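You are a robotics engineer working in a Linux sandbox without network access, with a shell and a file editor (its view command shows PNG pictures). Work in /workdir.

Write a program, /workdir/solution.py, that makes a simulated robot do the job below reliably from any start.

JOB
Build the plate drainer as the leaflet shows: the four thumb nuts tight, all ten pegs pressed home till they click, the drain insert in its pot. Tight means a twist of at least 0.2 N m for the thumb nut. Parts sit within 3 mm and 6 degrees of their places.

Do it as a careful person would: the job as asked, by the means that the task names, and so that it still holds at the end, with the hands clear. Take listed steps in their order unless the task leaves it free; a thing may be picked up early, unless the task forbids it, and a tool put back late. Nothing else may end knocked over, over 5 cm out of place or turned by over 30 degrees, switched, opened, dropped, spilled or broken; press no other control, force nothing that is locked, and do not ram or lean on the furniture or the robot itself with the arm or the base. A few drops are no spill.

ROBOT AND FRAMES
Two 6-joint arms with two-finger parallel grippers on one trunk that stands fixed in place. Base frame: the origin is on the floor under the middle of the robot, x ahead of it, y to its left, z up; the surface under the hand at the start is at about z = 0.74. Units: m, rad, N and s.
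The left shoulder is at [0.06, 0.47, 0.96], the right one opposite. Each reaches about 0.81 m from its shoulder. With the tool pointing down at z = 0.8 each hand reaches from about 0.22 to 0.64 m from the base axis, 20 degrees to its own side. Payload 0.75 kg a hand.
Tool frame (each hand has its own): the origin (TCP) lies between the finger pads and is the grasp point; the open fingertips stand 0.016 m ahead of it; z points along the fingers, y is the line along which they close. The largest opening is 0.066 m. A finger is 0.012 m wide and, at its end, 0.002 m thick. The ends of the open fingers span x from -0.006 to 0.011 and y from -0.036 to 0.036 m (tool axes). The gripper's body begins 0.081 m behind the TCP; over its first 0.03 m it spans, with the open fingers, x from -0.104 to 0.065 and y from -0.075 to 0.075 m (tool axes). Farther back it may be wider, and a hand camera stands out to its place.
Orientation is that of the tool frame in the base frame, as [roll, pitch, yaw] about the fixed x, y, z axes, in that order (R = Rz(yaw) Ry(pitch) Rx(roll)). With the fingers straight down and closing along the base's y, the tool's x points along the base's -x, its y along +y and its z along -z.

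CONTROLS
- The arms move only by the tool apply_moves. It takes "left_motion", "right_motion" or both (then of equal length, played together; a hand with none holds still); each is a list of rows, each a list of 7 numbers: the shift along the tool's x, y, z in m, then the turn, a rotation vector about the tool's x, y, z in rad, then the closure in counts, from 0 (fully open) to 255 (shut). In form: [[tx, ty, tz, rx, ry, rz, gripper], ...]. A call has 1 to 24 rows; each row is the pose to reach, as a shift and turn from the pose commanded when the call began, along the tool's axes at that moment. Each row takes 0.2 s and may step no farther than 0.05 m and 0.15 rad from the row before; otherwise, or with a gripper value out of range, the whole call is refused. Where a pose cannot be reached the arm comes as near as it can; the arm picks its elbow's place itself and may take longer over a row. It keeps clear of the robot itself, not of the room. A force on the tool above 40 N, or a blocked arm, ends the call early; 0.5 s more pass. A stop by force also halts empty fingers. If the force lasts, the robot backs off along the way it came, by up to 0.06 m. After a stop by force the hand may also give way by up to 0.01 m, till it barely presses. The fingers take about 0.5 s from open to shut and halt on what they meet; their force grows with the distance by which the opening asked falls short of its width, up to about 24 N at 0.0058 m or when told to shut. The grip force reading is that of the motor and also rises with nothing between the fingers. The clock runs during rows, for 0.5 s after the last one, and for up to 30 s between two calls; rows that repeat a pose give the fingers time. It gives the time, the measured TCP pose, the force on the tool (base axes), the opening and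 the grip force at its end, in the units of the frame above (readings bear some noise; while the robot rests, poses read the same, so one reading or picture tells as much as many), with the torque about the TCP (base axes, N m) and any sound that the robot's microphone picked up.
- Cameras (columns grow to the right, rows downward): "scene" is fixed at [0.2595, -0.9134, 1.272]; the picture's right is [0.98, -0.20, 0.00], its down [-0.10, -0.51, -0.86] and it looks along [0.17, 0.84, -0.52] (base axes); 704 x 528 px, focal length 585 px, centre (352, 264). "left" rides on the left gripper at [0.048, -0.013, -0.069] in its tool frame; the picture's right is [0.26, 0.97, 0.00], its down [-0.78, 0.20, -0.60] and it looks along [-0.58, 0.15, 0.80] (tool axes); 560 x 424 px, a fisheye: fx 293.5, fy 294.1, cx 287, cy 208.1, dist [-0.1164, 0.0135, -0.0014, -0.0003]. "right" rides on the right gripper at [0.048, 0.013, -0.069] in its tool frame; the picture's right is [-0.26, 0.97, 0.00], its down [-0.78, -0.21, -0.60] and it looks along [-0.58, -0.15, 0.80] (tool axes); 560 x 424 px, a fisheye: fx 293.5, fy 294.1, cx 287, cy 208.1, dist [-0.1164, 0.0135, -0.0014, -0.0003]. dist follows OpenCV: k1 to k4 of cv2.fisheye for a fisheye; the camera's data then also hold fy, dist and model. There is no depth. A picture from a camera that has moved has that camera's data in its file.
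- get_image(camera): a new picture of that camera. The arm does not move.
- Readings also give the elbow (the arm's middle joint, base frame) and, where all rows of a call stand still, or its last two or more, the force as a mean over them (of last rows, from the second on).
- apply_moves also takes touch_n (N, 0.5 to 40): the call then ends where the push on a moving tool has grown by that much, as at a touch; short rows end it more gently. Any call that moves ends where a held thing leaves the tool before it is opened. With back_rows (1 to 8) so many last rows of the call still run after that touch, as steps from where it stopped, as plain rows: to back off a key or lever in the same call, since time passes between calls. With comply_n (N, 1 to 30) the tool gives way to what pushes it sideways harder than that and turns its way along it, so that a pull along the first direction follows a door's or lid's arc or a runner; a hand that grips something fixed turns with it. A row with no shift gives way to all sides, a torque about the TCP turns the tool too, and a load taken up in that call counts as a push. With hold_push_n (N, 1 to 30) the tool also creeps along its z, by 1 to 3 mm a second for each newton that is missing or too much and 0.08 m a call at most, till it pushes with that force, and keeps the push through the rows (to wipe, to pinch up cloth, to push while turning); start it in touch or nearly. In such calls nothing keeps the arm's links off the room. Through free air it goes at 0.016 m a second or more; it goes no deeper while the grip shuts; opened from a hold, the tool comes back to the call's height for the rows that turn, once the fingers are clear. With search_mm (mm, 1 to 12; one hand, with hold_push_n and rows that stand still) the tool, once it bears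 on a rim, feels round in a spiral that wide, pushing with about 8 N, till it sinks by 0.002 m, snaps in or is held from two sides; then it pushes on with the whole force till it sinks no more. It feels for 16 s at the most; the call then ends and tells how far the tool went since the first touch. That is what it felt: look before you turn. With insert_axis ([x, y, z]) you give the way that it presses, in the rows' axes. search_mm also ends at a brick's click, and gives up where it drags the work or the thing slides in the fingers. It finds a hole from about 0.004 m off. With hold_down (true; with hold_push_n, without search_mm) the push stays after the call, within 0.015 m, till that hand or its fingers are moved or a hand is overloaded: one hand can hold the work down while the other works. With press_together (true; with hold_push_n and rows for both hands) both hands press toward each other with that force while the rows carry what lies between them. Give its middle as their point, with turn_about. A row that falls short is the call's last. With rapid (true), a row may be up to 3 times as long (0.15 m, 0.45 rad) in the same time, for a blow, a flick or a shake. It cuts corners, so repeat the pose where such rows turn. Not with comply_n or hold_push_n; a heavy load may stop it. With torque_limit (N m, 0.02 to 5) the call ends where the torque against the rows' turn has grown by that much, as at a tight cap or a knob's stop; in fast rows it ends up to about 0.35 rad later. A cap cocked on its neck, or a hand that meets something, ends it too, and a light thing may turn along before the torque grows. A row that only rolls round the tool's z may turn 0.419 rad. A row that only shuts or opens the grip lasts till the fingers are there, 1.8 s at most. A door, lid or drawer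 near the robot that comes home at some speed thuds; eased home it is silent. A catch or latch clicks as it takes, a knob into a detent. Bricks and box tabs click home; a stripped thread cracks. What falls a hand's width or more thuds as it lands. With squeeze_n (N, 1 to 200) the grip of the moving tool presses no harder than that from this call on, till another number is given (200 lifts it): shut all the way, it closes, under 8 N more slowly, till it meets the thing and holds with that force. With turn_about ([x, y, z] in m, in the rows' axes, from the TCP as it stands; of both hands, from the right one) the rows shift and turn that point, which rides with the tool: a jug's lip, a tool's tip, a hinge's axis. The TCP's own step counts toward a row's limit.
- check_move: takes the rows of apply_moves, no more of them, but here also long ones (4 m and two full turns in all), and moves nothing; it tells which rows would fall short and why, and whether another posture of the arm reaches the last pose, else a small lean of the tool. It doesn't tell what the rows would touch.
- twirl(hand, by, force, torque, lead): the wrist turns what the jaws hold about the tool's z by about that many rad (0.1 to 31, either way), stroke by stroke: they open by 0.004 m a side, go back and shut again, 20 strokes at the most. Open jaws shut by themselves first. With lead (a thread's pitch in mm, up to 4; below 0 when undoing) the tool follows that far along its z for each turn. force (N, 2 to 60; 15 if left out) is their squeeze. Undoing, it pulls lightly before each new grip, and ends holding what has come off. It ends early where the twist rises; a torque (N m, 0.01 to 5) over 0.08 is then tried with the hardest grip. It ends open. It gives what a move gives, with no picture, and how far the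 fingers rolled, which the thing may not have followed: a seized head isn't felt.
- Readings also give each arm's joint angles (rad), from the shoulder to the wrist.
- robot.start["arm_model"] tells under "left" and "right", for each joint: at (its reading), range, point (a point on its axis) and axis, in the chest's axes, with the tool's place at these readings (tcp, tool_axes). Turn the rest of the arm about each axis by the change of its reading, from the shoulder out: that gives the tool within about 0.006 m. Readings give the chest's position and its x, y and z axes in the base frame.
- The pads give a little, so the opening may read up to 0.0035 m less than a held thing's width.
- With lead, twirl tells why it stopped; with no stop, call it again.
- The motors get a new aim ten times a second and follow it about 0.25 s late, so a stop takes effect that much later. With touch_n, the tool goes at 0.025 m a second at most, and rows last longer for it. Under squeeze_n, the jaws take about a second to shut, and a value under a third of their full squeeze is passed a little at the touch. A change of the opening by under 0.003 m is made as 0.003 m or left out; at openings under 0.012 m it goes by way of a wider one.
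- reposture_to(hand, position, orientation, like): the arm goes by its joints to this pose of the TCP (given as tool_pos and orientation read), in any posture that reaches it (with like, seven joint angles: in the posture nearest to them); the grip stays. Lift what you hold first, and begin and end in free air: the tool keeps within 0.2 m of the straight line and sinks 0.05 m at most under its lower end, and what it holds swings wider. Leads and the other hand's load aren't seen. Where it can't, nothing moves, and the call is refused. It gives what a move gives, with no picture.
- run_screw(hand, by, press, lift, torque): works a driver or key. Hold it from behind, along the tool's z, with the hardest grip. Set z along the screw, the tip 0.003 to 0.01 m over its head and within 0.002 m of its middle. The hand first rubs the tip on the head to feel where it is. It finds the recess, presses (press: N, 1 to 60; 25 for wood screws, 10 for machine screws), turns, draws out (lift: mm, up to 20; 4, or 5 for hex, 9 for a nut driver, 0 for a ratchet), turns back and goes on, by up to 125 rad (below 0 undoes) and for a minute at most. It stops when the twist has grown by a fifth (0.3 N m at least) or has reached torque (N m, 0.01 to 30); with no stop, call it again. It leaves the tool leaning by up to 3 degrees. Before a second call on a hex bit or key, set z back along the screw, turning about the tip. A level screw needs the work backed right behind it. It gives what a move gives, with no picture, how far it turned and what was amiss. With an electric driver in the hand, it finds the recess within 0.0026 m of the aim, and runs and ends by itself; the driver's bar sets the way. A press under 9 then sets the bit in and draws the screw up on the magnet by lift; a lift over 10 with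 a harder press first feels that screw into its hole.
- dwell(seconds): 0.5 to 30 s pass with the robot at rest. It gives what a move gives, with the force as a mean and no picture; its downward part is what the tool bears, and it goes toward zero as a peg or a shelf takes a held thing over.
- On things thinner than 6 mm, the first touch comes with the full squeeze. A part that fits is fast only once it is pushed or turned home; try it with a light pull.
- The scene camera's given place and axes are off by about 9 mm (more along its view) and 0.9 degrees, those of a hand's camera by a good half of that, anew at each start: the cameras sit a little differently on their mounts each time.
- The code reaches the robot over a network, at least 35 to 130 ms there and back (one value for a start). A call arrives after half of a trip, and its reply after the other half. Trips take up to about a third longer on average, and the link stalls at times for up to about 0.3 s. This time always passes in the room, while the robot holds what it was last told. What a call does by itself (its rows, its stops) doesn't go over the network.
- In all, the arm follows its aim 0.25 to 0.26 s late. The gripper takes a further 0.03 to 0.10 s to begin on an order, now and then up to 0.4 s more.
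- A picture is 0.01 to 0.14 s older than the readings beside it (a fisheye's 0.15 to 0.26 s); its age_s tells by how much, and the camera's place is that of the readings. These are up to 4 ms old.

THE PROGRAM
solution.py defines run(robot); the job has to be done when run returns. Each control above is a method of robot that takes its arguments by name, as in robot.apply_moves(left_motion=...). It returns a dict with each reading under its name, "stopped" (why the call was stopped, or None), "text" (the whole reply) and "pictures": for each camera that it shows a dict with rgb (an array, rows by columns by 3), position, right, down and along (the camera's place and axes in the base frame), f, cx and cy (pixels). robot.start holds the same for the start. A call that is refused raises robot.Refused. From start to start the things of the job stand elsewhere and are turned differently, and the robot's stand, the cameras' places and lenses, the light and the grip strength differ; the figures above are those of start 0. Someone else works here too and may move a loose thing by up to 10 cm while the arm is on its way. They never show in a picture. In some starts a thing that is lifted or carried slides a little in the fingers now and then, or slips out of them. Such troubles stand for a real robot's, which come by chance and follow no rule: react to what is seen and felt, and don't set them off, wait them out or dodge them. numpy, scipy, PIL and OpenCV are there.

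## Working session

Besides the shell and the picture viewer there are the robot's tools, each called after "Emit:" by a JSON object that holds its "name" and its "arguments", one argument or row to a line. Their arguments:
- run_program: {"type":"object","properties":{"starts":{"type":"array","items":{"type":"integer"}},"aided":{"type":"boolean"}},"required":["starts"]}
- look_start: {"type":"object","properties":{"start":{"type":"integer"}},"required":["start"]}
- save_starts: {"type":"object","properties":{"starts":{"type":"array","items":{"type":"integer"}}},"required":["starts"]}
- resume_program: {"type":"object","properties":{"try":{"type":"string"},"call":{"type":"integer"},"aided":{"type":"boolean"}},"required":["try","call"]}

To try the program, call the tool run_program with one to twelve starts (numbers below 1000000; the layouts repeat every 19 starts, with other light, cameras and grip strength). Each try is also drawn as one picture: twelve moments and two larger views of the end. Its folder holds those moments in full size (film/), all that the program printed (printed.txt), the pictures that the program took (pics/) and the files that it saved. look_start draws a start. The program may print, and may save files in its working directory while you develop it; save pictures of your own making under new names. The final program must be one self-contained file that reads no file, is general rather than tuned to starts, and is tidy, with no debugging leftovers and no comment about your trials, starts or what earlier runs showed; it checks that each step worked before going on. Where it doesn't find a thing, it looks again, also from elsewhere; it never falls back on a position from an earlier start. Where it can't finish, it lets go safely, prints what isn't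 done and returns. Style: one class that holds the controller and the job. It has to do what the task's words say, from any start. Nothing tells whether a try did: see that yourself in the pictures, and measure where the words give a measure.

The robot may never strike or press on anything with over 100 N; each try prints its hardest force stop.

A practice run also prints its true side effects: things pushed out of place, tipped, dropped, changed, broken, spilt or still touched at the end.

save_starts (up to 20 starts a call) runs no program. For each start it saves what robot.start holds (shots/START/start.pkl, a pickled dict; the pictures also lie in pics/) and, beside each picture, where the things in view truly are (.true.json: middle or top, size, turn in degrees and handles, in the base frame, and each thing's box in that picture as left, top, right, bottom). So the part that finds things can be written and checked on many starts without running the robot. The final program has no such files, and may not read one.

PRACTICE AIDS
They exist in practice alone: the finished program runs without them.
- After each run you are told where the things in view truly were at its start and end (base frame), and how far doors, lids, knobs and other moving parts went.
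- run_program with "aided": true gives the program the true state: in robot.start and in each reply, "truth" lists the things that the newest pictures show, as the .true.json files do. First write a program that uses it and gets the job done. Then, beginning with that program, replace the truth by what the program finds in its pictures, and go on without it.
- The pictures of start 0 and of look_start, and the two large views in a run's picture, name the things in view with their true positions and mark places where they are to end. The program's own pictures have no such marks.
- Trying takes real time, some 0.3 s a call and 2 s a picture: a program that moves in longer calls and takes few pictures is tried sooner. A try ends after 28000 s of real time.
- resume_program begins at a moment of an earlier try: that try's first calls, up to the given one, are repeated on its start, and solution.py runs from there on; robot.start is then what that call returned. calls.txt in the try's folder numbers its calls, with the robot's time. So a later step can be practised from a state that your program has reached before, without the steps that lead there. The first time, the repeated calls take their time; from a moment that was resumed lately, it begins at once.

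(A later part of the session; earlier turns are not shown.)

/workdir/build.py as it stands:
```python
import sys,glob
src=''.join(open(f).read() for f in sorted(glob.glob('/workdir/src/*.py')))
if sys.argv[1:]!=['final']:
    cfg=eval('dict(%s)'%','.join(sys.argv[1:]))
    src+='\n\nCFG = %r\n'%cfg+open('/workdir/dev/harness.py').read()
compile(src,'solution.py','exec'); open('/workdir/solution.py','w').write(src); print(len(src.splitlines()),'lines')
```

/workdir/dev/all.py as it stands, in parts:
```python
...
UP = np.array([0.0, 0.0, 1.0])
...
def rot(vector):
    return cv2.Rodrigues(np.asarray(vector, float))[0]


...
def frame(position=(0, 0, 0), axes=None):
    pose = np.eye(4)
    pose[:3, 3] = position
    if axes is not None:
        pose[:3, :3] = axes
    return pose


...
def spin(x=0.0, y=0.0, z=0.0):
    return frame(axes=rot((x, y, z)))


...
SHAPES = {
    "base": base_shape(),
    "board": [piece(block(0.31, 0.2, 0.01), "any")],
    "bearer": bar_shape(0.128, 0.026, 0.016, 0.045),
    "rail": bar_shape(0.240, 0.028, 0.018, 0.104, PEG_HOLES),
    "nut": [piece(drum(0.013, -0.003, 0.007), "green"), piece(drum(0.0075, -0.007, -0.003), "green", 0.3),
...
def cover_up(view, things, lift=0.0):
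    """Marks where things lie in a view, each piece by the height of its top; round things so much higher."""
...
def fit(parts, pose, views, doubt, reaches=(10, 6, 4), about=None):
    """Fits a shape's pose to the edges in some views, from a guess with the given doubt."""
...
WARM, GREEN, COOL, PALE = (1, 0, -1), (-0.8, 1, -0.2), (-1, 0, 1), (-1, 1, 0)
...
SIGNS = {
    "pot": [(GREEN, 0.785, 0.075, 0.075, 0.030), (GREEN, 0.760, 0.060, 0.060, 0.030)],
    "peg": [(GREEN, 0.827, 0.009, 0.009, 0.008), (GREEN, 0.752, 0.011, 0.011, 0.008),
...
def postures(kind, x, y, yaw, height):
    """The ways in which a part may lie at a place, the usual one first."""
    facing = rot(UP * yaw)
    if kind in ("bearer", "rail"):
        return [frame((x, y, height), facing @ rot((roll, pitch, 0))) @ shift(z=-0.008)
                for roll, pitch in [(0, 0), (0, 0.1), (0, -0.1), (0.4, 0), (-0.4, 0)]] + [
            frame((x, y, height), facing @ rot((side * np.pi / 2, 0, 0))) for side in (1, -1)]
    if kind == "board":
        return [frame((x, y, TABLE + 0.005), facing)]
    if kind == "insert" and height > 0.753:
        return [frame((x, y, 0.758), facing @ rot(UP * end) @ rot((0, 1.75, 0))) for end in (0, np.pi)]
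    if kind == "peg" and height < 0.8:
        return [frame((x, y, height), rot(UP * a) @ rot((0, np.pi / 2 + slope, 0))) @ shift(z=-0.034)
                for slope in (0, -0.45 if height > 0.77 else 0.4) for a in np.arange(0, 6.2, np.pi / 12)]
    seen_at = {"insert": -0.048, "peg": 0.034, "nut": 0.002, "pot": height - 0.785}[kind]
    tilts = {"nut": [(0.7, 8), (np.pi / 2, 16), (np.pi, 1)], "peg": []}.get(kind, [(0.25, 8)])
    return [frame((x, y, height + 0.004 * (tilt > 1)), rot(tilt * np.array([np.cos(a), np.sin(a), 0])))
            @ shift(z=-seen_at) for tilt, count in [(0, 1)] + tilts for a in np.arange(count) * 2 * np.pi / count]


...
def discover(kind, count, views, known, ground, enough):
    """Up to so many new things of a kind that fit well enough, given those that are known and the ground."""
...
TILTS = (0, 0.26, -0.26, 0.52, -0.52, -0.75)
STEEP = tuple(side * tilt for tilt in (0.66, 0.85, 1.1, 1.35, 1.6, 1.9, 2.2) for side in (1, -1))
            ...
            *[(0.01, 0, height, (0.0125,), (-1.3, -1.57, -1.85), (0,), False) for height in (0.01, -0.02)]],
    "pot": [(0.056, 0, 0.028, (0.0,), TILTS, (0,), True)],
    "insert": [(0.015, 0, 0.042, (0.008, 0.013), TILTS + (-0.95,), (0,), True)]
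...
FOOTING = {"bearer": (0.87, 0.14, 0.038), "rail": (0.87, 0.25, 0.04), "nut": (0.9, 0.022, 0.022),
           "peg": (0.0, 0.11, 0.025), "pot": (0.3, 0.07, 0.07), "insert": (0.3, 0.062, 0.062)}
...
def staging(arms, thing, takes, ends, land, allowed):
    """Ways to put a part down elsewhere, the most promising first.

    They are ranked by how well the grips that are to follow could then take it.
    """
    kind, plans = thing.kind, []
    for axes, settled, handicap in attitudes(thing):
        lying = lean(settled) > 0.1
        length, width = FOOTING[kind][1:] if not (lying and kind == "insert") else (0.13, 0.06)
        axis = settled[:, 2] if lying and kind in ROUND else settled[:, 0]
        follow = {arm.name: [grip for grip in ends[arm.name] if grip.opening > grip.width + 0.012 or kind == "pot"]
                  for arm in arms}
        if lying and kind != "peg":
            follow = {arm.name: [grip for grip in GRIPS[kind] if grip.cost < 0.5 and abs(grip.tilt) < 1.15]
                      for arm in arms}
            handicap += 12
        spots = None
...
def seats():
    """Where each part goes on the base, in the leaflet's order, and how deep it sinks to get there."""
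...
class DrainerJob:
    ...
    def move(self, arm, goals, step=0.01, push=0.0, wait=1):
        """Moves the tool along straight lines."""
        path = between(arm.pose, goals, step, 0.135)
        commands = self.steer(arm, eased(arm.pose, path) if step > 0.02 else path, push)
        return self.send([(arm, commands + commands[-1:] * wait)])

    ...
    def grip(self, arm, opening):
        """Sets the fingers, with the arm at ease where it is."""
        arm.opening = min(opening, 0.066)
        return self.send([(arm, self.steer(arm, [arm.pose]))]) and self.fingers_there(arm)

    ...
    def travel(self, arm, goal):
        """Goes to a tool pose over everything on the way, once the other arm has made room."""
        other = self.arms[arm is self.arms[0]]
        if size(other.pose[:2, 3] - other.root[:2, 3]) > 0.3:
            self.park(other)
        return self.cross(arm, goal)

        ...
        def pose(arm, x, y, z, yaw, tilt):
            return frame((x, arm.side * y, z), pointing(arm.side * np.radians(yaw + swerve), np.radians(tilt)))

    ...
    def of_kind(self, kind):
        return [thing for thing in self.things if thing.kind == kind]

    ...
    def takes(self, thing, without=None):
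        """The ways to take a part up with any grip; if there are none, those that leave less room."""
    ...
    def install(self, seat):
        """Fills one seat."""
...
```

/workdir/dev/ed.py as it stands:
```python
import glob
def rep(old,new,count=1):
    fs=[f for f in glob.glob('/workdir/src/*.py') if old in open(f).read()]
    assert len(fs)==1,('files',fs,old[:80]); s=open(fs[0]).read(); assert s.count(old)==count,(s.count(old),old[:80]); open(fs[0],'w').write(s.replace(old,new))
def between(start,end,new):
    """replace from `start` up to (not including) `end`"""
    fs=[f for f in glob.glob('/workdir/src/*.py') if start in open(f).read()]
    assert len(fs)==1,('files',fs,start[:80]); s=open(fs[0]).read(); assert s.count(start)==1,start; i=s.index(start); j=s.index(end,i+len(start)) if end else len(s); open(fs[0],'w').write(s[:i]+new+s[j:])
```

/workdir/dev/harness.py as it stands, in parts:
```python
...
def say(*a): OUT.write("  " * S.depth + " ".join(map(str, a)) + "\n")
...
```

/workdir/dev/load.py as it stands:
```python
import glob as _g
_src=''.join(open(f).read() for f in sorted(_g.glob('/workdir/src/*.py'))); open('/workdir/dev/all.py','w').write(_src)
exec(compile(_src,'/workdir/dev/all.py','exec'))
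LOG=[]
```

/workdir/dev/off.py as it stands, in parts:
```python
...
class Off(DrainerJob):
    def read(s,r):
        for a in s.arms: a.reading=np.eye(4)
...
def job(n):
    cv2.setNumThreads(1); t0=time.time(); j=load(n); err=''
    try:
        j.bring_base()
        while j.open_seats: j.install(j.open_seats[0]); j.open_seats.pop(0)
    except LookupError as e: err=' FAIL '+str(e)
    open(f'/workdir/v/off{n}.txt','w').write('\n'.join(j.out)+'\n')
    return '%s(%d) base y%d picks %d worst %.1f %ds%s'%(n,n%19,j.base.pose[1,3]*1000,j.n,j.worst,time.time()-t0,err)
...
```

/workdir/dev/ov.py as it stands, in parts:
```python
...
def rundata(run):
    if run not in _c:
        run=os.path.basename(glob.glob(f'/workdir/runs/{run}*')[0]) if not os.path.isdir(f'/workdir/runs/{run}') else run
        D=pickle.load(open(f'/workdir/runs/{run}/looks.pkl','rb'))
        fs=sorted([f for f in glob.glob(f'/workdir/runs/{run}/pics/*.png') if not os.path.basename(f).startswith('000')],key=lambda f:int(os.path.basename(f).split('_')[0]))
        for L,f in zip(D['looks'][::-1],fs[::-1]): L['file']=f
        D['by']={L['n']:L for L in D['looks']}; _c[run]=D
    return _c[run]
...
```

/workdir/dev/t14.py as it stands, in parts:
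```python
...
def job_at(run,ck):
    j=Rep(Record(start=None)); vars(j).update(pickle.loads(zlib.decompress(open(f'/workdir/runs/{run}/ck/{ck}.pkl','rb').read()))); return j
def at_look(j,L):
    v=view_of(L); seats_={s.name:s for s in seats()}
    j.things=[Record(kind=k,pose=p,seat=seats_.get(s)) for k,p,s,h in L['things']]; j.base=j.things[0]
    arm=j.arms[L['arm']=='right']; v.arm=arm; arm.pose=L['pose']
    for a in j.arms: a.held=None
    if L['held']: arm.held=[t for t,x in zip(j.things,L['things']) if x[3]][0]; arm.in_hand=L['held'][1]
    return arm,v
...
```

View /workdir/runs/042_start19/film.png

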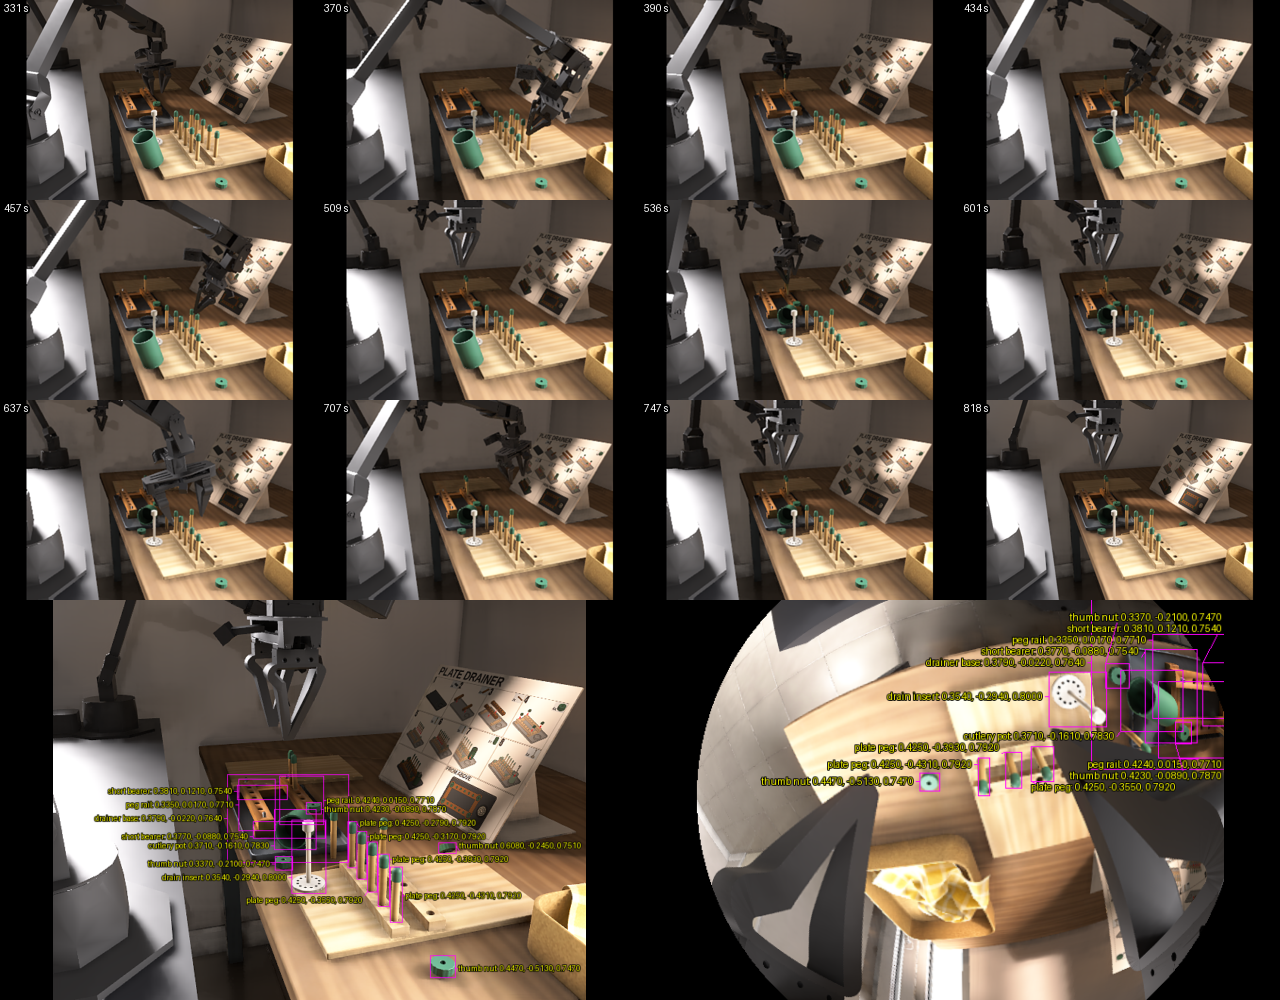

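```bash
cd /workdir && cat > dev/e1.py <<'E'
exec(open('/workdir/dev/ed.py').read())
rep('''    "pot": [(0.056, 0, 0.028, (0.0,), TILTS, (0,), True)],''','''    "pot": [(0.056, 0, 0.028, (0.0,), TILTS, (0,), True), (0.056, 0, 0.01, (0.0,), STEEP[2:], (0,), False)],''')
rep('''    if kind == "peg" and height < 0.8:''','''    if kind == "pot" and 0.77 < height < 0.78:
        return [frame((x, y, height), rot(UP * a) @ rot((0, np.pi / 2, 0))) for a in np.arange(0, 6.2, np.pi / 8)]
    if kind == "peg" and height < 0.8:''')
rep('''(GREEN, 0.760, 0.060, 0.060, 0.030)],''','''(GREEN, 0.760, 0.060, 0.060, 0.030),
            (GREEN, 0.776, 0.065, 0.065, 0.030)],''')
rep('''        length, width = FOOTING[kind][1:] if not (lying and kind == "insert") else (0.13, 0.06)''',
'''        length, width = (0.13, 0.06) if lying and kind in ("pot", "insert") else FOOTING[kind][1:]''')
E
python3 dev/e1.py; cat > dev/t15.py <<'E'
exec(open('/workdir/dev/t14.py').read().split("if __name__=='__main__':\n    D=")[0])
D=rundata('042_start19'); j=job_at('042_start19',319)
ns=[L['n'] for L in D['looks'] if L['n']>323][:3]
V=[at_look(j,D['by'][n])[1] for n in ns]; t0=time.time()
print([(t.pose[:3,3],t.pose[:3,2]) for t in j.of_kind('peg') if t.pose[1,3]>-.26 and not t.seat])
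f=discover('pot',1,V,j.things,j.ground,.56); print([(t.pose[:3,3],t.pose[:3,2]) for t in f],time.time()-t0)
j.things+=f; p=f[0]; t0=time.time(); print([(w.arm.name,w.grip.family,round(w.cost,1)) for w in j.takes(p)],time.time()-t0)
for v in V: cover_up(v,j.things[:-1])
print(fit(SHAPES['pot'],p.pose,V,[.003]*3+[.05]*3).score)
src=open('/workdir/dev/off.py').read().split("ALL=")[0].split("import multiprocessing as mp")[1]; exec(src)
j.__class__=Off; j.out=[]; j.n=j.worst=0; j.install(seats()[-2]); print('\n'.join(j.out))
E
./py dev/t15.py
cat > ex/drop.py <<'E'
def dropper(x,y,z,lay):
    def start(arm,seat):
        del job.start
        job.travel(arm, frame((x,y,z), arm.pose[:3,:3])); thing=arm.held
        if lay: job.move(arm,[arm.pose@spin(y=lay)])
        arm.held=None; job.grip(arm,0.03); say("DROPPED"); raise InterruptedError(thing)
    job.start=start
job.open_seats=[s for s in seats() if s.kind=='peg']
for place in [(0.53,-0.12,0.87,0.3),(0.38,-0.0,0.89,0),(0.40,-0.15,0.875,0.3),(0.56,-0.38,0.875,-0.3)]:
    dropper(*place)
    try: job.install(job.open_seats[0])
    except LookupError as e: say("FAILED",e); print("FAILED",e); break
    job.open_seats.pop(0)
E
python3 build.py "resume='/workdir/runs/027_start19/ck/217.pkl'" "script='/workdir/ex/drop.py'" "ck=('swivel',)"
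```

```text
[(array([ 0.4292, -0.2443,  0.7448]), array([ 0.9937,  0.1116, -0.0107])), (array([ 0.4199, -0.2011,  0.7823]), array([ 0.0003, -0.0012,  1.    ]))]
[(array([ 0.3667, -0.1615,  0.7825]), array([ 0.3951,  0.8785, -0.2686]))] 1.0977826118469238
[('right', (0, -1.9, 0.01), np.float64(1.5)), ('right', (0, -1.6, 0.01), np.float64(1.6)), ('right', (0, -1.35, 0.01), np.float64(1.9))] 0.06278038024902344
0.7479940440885712
  pick pot [ 0.3667 -0.1615  0.7825] l74 R s0.535 t28 a-1.35 c1.9 -> put [ 0.548 -0.16   0.78 ] l17/0 R s0.497 t60
  pick pot [ 0.548 -0.16   0.78 ] l0 R s0.526 t29 a-0.52 c1.5 => pot R s0.521 t29 c0.6
2101 lines
```

Emit:
{"name": "resume_program", "arguments": {
  "try": "027_start19",
  "call": 217
}}

```text
start 19: the program ran to its end; ended at 844 s after 309 calls; force stops 0; side effects: none; picture: runs/043_start19/film.png
truly, at the start (base frame, m): drainer base middle [0.523, -0.039, 0.764], turned -96.0 degrees; short bearer middle [0.327, -0.031, 0.748], turned 66.0 degrees; peg rail middle [0.477, 0.285, 0.759], turned -2.0 degrees; short bearer middle [0.554, 0.216, 0.758], turned -2.0 degrees; peg rail middle [0.52, 0.363, 0.759], turned 11.0 degrees; cutlery pot middle [0.312, -0.386, 0.786], turned 99.0 degrees; drain insert middle [0.354, -0.294, 0.8], turned 57.0 degrees; thumb nut middle [0.447, -0.513, 0.747], turned -42.0 degrees; thumb nut middle [0.337, -0.21, 0.747], turned -84.0 degrees; thumb nut middle [0.608, -0.245, 0.751], turned -2.0 degrees; thumb nut middle [0.396, -0.486, 0.747], turned 95.0 degrees; plate peg middle [0.425, -0.279, 0.792], turned -90.0 degrees; plate peg middle [0.425, -0.317, 0.792], turned -90.0 degrees; plate peg middle [0.425, -0.355, 0.792], turned -90.0 degrees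; plate peg middle [0.425, -0.393, 0.792], turned -90.0 degrees; plate peg middle [0.425, -0.431, 0.792], turned -90.0 degrees
truly, at the end (base frame, m): drainer base middle [0.379, -0.022, 0.764], turned -91.0 degrees; short bearer middle [0.377, -0.088, 0.754], turned -1.0 degrees; peg rail middle [0.335, 0.017, 0.771], turned -91.0 degrees; short bearer middle [0.381, 0.121, 0.754], turned -1.0 degrees; peg rail middle [0.424, 0.015, 0.771], turned -91.0 degrees; cutlery pot middle [0.312, -0.386, 0.786], turned 99.0 degrees; drain insert middle [0.354, -0.294, 0.8], turned 57.0 degrees; thumb nut middle [0.447, -0.513, 0.747], turned -42.0 degrees; thumb nut middle [0.337, -0.21, 0.747], turned -84.0 degrees; thumb nut middle [0.608, -0.245, 0.75], turned -1.0 degrees; thumb nut middle [0.423, -0.089, 0.787], turned 116.0 degrees; plate peg middle [0.425, -0.279, 0.792], turned -90.0 degrees; plate peg middle [0.425, -0.317, 0.792], turned -90.0 degrees; plate peg middle [0.425, -0.355, 0.792], turned -90.0 degrees; plate peg middle [0.425, -0.393, 0.792], turned -90.0 degrees; plate peg middle [0.425, -0.431, 0.792], turned -90.0 degrees
calls 526 sim 844 wall 772
```

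```bash
cd /workdir; dev/sm 043; dev/lg 043_start19 'install' 600 170 | grep -v '^#' | grep -v 'sight_base\|- aim' | head -90
```

```text
== 043_start19
[217] pf1: R-0.52 SEARCH L-0.87 SWIVEL-{264  (left hand): the held thing left the tool; } SEARCH RESTAGE L-1.57 L-0.87 SWIVEL+<snap> 502s | [318] pf2: R-0.52 SEARCH L-0.26+<snap> 88s | [370] pf3: R-0.52 SEARCH RESTAGE R-1.30 R-0.97 SWIVEL{413  (right hand): the held thing left the tool;} SEARCH RESTAGE R-1.30 R-1.08 SWIVEL-+<snap> 178s | [477] pf4: R-0.26 SEARCH R-0.26-+<snap> 75s
> install peg 1 of the far row
> pick peg@(471.1,-431.1,792.9) l0 right a-0.52 r0.0 o30 c2.7
- sight_loose peg@(471.1,-431.1,792.9) l0 = None [1 fits s0.68 n88 d(1.0,-0.8,0.1) r(-2.6,4.2,0.6)]
> fit_in right peg 1 of the far row
DROPPED
> search peg [ 0.5254 -0.1323  0.8346]
> pick peg@(603.9,-27.5,751.3) l88 left a-0.87 r0.0 o30 c10.3
- sight_loose peg@(603.9,-27.5,751.3) l88 = None [1 fits s0.80 n94 d(2.6,1.1,-0.3) r(-11.2,3.3,-15.1)]
> fit_in left peg 1 of the far row
> start left peg 1 of the far row
CHECKPOINT 243 t 384 wall 51
> swivel left -0.26
> start left peg 1 of the far row
> line_up left peg 1 of the far row (422.3,80.5,853.4)l14 None
- sight_held left True = True [30 fits s0.72 n65 d(-5.2,1.0,0.3) r(-25.0,17.7,6.1)]
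- sight_held left True = True [22 fits s0.86 n55 d(-0.1,-0.1,0.3) r(-2.4,2.7,1.6)]
> enter left peg 1 of the far row (417.7,87.0,853.8)l15 0 0
> line_up left peg 1 of the far row (417.7,87.0,853.8)l15 (419.2,85.6,867.8)l15
- sight_held left True = True [22 fits s0.84 n53 d(-0.5,0.2,-0.3) r(-6.2,9.6,2.0)]
> enter left peg 1 of the far row (417.2,88.1,854.1)l17 0 0
> search peg [0.4237 0.0827 0.8208]
> restage peg@(508.4,175.1,746.3) l89
> pick peg@(508.4,175.1,746.3) l89 left a-1.57 r0.0 o28 c10.9
- sight_loose peg@(508.4,175.1,746.3) l89 = None [1 fits s0.72 n96 d(0.2,-0.5,0.5) r(0.3,-18.8,-7.3)]
> put_down left (492.0,284.0,756.3)l89 (492.0,284.0,756.3)l89
- sight_held left = True [1 fits s0.60 n29 d(-0.6,0.1,-0.3) r(-0.6,2.0,3.0)]
- sight_loose peg@(491.2,283.7,756.3) l89 = None [1 fits s0.71 n93 d(0.8,-1.7,-0.2) r(-11.0,-2.6,9.9)]
> pick peg@(492.1,282.0,756.1) l88 left a-0.87 r0.0 o30 c9.1
- sight_loose peg@(492.1,282.0,756.1) l88 = None [1 fits s0.78 n93 d(1.2,-2.8,0.3) r(21.1,7.1,-2.1)]
> fit_in left peg 1 of the far row
> start left peg 1 of the far row
CHECKPOINT 290 t 460 wall 161
> swivel left -0.26
> start left peg 1 of the far row
> line_up left peg 1 of the far row (422.0,82.5,853.7)l14 None
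- sight_held left True = True [22 fits s0.73 n66 d(1.2,0.6,-1.3) r(-6.5,36.7,0.8)]
> enter left peg 1 of the far row (421.2,82.4,853.0)l16 0 0
> lodge left peg 1 of the far row (421.2,82.4,853.0)l16
- sight_held left = True [1 fits s0.77 n67 d(-0.2,-0.3,-0.3) r(6.5,-5.8,-1.7)]
> press peg@(422.4,82.5,815.3) l0 peg 1 of the far row
- standing left peg@(422.4,82.5,815.3) l0 peg 1 of the far row = 0.0117 
- standing left peg@(422.1,82.1,809.0) l0 peg 1 of the far row = 0.003633 
CHECKPOINT 318 t 503 wall 222
> install peg 2 of the far row
> pick peg@(471.2,-393.1,792.5) l0 right a-0.52 r0.0 o30 c1.3
- sight_loose peg@(471.2,-393.1,792.5) l0 = None [1 fits s0.71 n90 d(1.0,-0.8,0.4) r(-1.7,2.1,0.4)]
> fit_in right peg 2 of the far row
DROPPED
> search peg [ 0.3791 -0.0018  0.854 ]
> pick peg@(378.6,-0.9,788.8) l0 left a-0.26 r0.0 o30 c0.3
- sight_loose peg@(378.6,-0.9,788.8) l0 = None [1 fits s0.86 n67 d(-0.3,2.2,0.2) r(0.7,-1.9,-1.5)]
> fit_in left peg 2 of the far row
> start left peg 2 of the far row
> line_up left peg 2 of the far row (424.2,45.7,844.4)l14 None
- sight_held left True = True [22 fits s0.80 n68 d(-0.2,0.0,-0.0) r(2.6,-13.6,-0.1)]
> enter left peg 2 of the far row (425.2,47.4,843.4)l13 0 0
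> lodge left peg 2 of the far row (425.2,47.4,843.4)l13
- sight_held left = True [1 fits s0.76 n64 d(-0.7,-0.5,-0.0) r(18.6,-19.1,-4.3)]
> press peg@(422.3,51.3,814.5) l0 peg 2 of the far row
- standing left peg@(422.3,51.3,814.5) l0 peg 2 of the far row = 0.007745 
- standing left peg@(421.6,50.2,809.0) l0 peg 2 of the far row = 0.00352 
CHECKPOINT 370 t 591 wall 357
> install peg 3 of the far row
> pick peg@(471.3,-354.8,792.3) l0 right a-0.52 r0.0 o30 c1.2
- sight_loose peg@(471.3,-354.8,792.3) l0 = None [1 fits s0.71 n87 d(0.9,-1.1,0.2) r(-2.1,2.1,1.6)]
> fit_in right peg 3 of the far row
DROPPED
> search peg [ 0.4087 -0.1585  0.837 ]
> restage peg@(416.4,-124.0,759.0) l80
> pick peg@(416.4,-124.0,759.0) l80 right a-1.30 r0.0 o28 c6.3
- sight_loose peg@(416.4,-124.0,759.0) l80 = None [1 fits s0.65 n101 d(-0.8,-0.1,0.5) r(21.3,9.0,10.1)]
> put_down right (524.0,-148.0,751.7)l80 (524.0,-148.0,751.7)l80
- sight_held right = True [1 fits s0.80 n48 d(0.1,-0.1,-0.1) r(-1.3,-9.9,4.9)]
- sight_loose peg@(522.0,-148.5,751.7) l80 = None [1 fits s0.62 n113 d(2.0,-0.4,-0.1) r(8.1,4.1,23.2)]
> pick peg@(524.0,-149.0,751.6) l81 right a-0.97 r0.0 o30 c9.7
- sight_loose peg@(524.0,-149.0,751.6) l81 = None [1 fits s0.81 n105 d(1.3,0.2,-0.4) r(30.1,6.6,16.7)]
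> fit_in right peg 3 of the far row
> start right peg 3 of the far row
CHECKPOINT 409 t 664 wall 443
> swivel right -0.52
> search peg [ 0.5249 -0.1905  0.7797]
> restage peg@(527.0,-145.1,745.9) l88
> pick peg@(527.0,-145.1,745.9) l88 right a-1.30 r0.0 o28 c9.0
- sight_loose peg@(527.0,-145.1,745.9) l88 = None [1 fits s0.74 n107 d(0.4,-0.0,0.2) r(20.0,6.1,7.7)]
> put_down right (556.0,-168.0,746.6)l88 (556.0,-168.0,746.6)l88
- sight_held right = True [1 fits s0.79 n49 d(0.1,0.3,0.3) r(-1.7,1.2,1.9)]
- sight_loose peg@(555.3,-167.5,746.6) l88 = None [1 fits s0.79 n90 d(0.7,-4.9,0.0) r(1.6,2.9,3.2)]
> pick peg@(556.0,-172.5,746.6) l89 right a-1.08 r0.0 o30 c10.7
- sight_loose peg@(556.0,-172.5,746.6) l89 = None [1 fits s0.87 n110 d(0.8,-0.8,0.7) r(4.9,30.3,5.3)]
> fit_in right peg 3 of the far row
```

```bash
cd /workdir && wc -l src/*.py && cat src/a_geo.py src/b_shape.py
```

```text
   148 src/a_geo.py
   113 src/b_shape.py
   227 src/c_vision.py
   188 src/d_find.py
   256 src/e_plan.py
   674 src/f_job.py
   381 src/g_fit.py
  1987 total
"""Builds the plate drainer: bearers, rails, thumb nuts, pegs, pot and insert.

Every part has a small model of convex pieces whose outlines are fitted to the
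hand cameras' pictures. The drainer's base doubles as the target on which both
arms are calibrated.
"""
from contextlib import suppress
from itertools import product
from types import SimpleNamespace as Record

import cv2
import numpy as np
from scipy.ndimage import maximum_filter1d
from scipy.optimize import least_squares
from scipy.spatial import ConvexHull
from scipy.spatial.transform import Rotation
from scipy.stats import siegelslopes

TABLE = 0.74
UP = np.array([0.0, 0.0, 1.0])
DOWN = np.diag([-1.0, 1.0, -1.0])
AROUND = np.array([(0, 0), (-1, 0), (1, 0), (0, 1), (0, -1)])


# ---------------------------------------------------------------- geometry

def rot(vector):
    return cv2.Rodrigues(np.asarray(vector, float))[0]


def rotvec(matrix):
    return Rotation.from_matrix(matrix[:3, :3]).as_rotvec()


def frame(position=(0, 0, 0), axes=None):
    pose = np.eye(4)
    pose[:3, 3] = position
    if axes is not None:
        pose[:3, :3] = axes
    return pose


def shift(x=0.0, y=0.0, z=0.0):
    return frame((x, y, z))


def spin(x=0.0, y=0.0, z=0.0):
    return frame(axes=rot((x, y, z)))


def twist(six):
    return frame(six[:3], rot(six[3:6]))


def inverse(pose):
    return frame(-pose[:3, :3].T @ pose[:3, 3], pose[:3, :3].T)


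def carry(pose, points):
    return np.asarray(points) @ pose[:3, :3].T + pose[:3, 3]


def nudged(pose, six):
    """The pose shifted, and turned about its own origin, along the outer axes."""
    return frame(pose[:3, 3] + six[:3], rot(six[3:6]) @ pose[:3, :3])


def gap(start, end):
    """The nudge that takes one pose to another."""
    return np.r_[end[:3, 3] - start[:3, 3], rotvec(end[:3, :3] @ start[:3, :3].T)]


def size(vectors):
    return np.sqrt(np.sum(np.square(vectors), axis=-1))


def unit(vectors):
    return vectors / (size(vectors)[..., None] + 1e-12)


def heading(vector):
    return np.arctan2(vector[1], vector[0])


def wrap(angle, period=2 * np.pi):
    return (angle + period / 2) % period - period / 2


def lean(pose):
    """The angle between a pose's z axis and the vertical, whichever way up."""
    return np.arccos(min(1.0, abs(pose[2, 2])))


def pointing(yaw, tilt=0.0, toward=None):
    """Tool axes: fingers down, camera facing along yaw, tips swung out toward a heading."""
    toward = yaw if toward is None else toward
    return rot(np.array([np.sin(toward), -np.cos(toward), 0]) * tilt) @ rot(UP * yaw) @ DOWN


def squared(rows):
    """The rotation nearest to three given axes."""
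    left, _, right = np.linalg.svd(np.array(rows, float).T)
    return left @ right


# ---------------------------------------------------------------- kinematics

UPPER_ARM, FOREARM, HAND = 0.3059, 0.3, 0.2
CROOK = np.arctan2(0.0595, 0.3)


def turns(axis, angles):
    return Rotation.from_rotvec(np.outer(angles, np.eye(3)[axis])).as_matrix()


def forward(joints):
    """Tool poses about the shoulder, one for each row of joint angles."""
    waist, shoulder, elbow, forearm, wrist, roll = np.atleast_2d(joints).T
    upper = turns(2, waist) @ turns(1, shoulder + CROOK)
    lower = turns(2, waist) @ turns(1, shoulder + elbow)
    poses = np.tile(np.eye(4), (len(waist), 1, 1))
    poses[:, :3, :3] = lower @ turns(2, forearm) @ turns(1, wrist) @ turns(2, roll)
    poses[:, :3, 3] = UPPER_ARM * upper[..., 2] + FOREARM * lower[..., 2] + HAND * poses[:, :3, 2]
    return poses


def leverage(joints, riding):
    """How each joint, column by column, nudges a pose that rides with the tool."""
    poses = forward(joints + np.eye(7, 6, -1) * 1e-5) @ riding
    turned = poses[1:, :3, :3] @ poses[0, :3, :3].T
    return np.r_[(poses[1:, :3, 3] - poses[0, :3, 3]).T, turned[:, [2, 0, 1], [1, 2, 0]].T] / 1e-5


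def backward(poses):
    """Joint angles for tool poses about the shoulder, and how far out each puts the wrist."""
    poses = np.reshape(poses, (-1, 4, 4))
    centre = poses[:, :3, 3] - HAND * poses[:, :3, 2]
    stretch = size(centre)
    bend = np.arccos(np.clip((stretch ** 2 - UPPER_ARM ** 2 - FOREARM ** 2)
                             / (2 * UPPER_ARM * FOREARM), -1, 1))
    upper = (np.arctan2(size(centre[:, :2]), centre[:, 2])
             - np.arctan2(FOREARM * np.sin(bend), UPPER_ARM + FOREARM * np.cos(bend)))
    waist = np.arctan2(centre[:, 1], centre[:, 0])
    rest = (turns(2, waist) @ turns(1, upper + bend)).transpose(0, 2, 1) @ poses[:, :3, :3]
    return np.c_[waist, upper - CROOK, bend + CROOK, np.arctan2(rest[:, 1, 2], rest[:, 0, 2]),
                 np.arccos(np.clip(rest[:, 2, 2], -1, 1)),
                 np.arctan2(rest[:, 2, 1], -rest[:, 2, 0])], stretch


# ---------------------------------------------------------------- shapes

STUDS = [(u, v) for u in (-0.142, 0.066) for v in (0.045, -0.045)]
THREAD = 0.0009
RING = 0.1265
PEG_HOLES = [0.032 * k for k in range(-2, 3)]


def circle(radius, z, x=0.0, y=0.0, count=20):
    angles = np.arange(count) * 2 * np.pi / count
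    radius /= np.sqrt(np.cos(np.pi / count))
    return np.c_[x + radius * np.cos(angles), y + radius * np.sin(angles), np.full(count, z)]


def drum(radius, low, high, x=0.0, y=0.0):
    return np.r_[circle(radius, low, x, y), circle(radius, high, x, y)]


def block(length, width, height, centre=(0, 0, 0)):
    return np.array([[x, y, z] for x in (-length, length) for y in (-width, width)
                     for z in (-height, height)]) / 2 + centre


def piece(points, look=None, weight=1.0, facing=0, solid=True):
    """A convex piece. One with a facing is a flat mark, seen only from that side along z."""
    return Record(points=np.array(points, float), look=look, weight=weight, facing=facing,
                  solid=solid and not facing)


def base_shape():
    """The origin is on the table under the middle; x runs toward the pot's ring."""
    tray = [circle(0.0122, z, x * 0.1553, y * 0.0726, 16)
            for x in (-1, 1) for y in (-1, 1) for z in (0.005, 0.0152)]
    return ([piece(np.vstack(tray), "grey", solid=False),
             piece(circle(0.0322, 0.0168, RING, count=32), "bright", 0.3, 1),
             piece(circle(0.0285, 0.0168, RING, count=32), "hole", 0.3, 1),
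             piece(block(0.328, 0.163, 0.006, (0, 0, 0.003))), piece(drum(0.032, 0, 0.0168, RING))]
            + [piece(drum(0.0027, 0.036, 0.0475, u, v), "bright") for u, v in STUDS]
            + [piece(block(0.33, 0.004, 0.015, (0, side * 0.083, 0.0075))) for side in (-1, 1)]
            + [piece(block(0.004, 0.16, 0.015, (side * 0.1655, 0, 0.0075))) for side in (-1, 1)])


def bar_shape(length, width, height, stud_holes, peg_holes=()):
    return ([piece(block(length, width, height), "wood", 0.5)]
            + [piece(circle(0.0032, side * height / 2, x), "hole", facing=side)
               for x in (-stud_holes, stud_holes) for side in (1, -1)]
            + [piece(circle(0.005, height / 2, x), "hole", facing=1) for x in peg_holes])


def peg_shape():
    dome = [circle(0.0058 * np.cos(a), 0.0365 + 0.006 * np.sin(a), count=12) for a in (0, 0.5, 1, 1.4)]
    return [piece(np.vstack([circle(0.0058, 0.026)] + dome), "green"),
            piece(drum(0.005, -0.0425, 0.026), "any", 0.3)]


def finger_shape(opening):
    """Both fingers in the tool's frame: blade, knuckle and root."""
    blade = np.array([[9.0, 0.65, 16.5], [-0.7, 0.05, 15.1], [19.9, 25.5, -38.5],
                      [-23.9, 6.45, -49.6], [17.2, 7.0, -38.5]])
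    knuckle = drum(10.0, 5.5, 26.5, 18.2, -50.5)[:, [0, 2, 1]]
    root = np.array([[x, y, z] for y in (5.5, 27.0)
                     for x, z in ((25.0, -52.0), (-23.0, -46.0), (-33.0, -66.0), (21.0, -66.0))])
    return [piece((points / 1000 + [0, opening / 2, 0]) * [1, side, 1], look)
            for side in (-1, 1) for points, look in ((blade, "grey"), (knuckle, None), (root, None))]


def skin(parts, spacing):
    """Points all over the surface of the solid pieces."""
    cloud = []
    for part in (part for part in parts if part.solid):
        low, high = part.points.min(0), part.points.max(0)
        counts = np.ceil((high - low) / spacing).astype(int) + 1
        grid = np.stack(np.meshgrid(*map(np.linspace, low, high, counts)), -1).reshape(-1, 3)
        faces = ConvexHull(part.points).equations
        depth = (grid @ faces[:, :3].T + faces[:, 3]).max(1)
        cloud += [grid[(depth < 1e-6) & (depth > -0.9 * spacing)], part.points]
    return np.vstack(cloud)


SHAPES = {
    "base": base_shape(),
    "board": [piece(block(0.31, 0.2, 0.01), "any")],
    "bearer": bar_shape(0.128, 0.026, 0.016, 0.045),
    "rail": bar_shape(0.240, 0.028, 0.018, 0.104, PEG_HOLES),
    "nut": [piece(drum(0.013, -0.003, 0.007), "green"), piece(drum(0.0075, -0.007, -0.003), "green", 0.3),
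            piece(circle(0.0031, 0.007), "hole", facing=1)],
    "peg": peg_shape(),
    "pot": [piece(np.r_[circle(0.0275, -0.04), circle(0.028, 0.04)], "green"),
            piece(circle(0.0249, 0.04), "hole", facing=1)],
    "insert": [piece(drum(0.0244, -0.05, -0.047), "white"), piece(drum(0.0035, -0.04, 0.036), "white", 0.5),
               piece(drum(0.0076, 0.036, 0.049), "white")],
}
SKINS = {kind: skin(parts, 0.002) for kind, parts in SHAPES.items()}
ROUND = ("nut", "peg", "pot", "insert")
FOOT = piece(circle(0.005, -0.0425), "pale", 2.0, solid=False)


def underside(kind, pose):
    """The height of a part's lowest point."""
    return min(carry(pose, part.points)[:, 2].min() for part in SHAPES[kind])


def sole(kind):
    """From a part's origin down to the middle of its underside."""
    return shift(z=underside(kind, np.eye(4)))


def resting(kind, position, axes, level):
    """The pose, so turned and over that place, in which a part just touches a level."""
    pose = frame((position[0], position[1], 0), axes)
    return shift(z=level - underside(kind, pose)) @ pose
```

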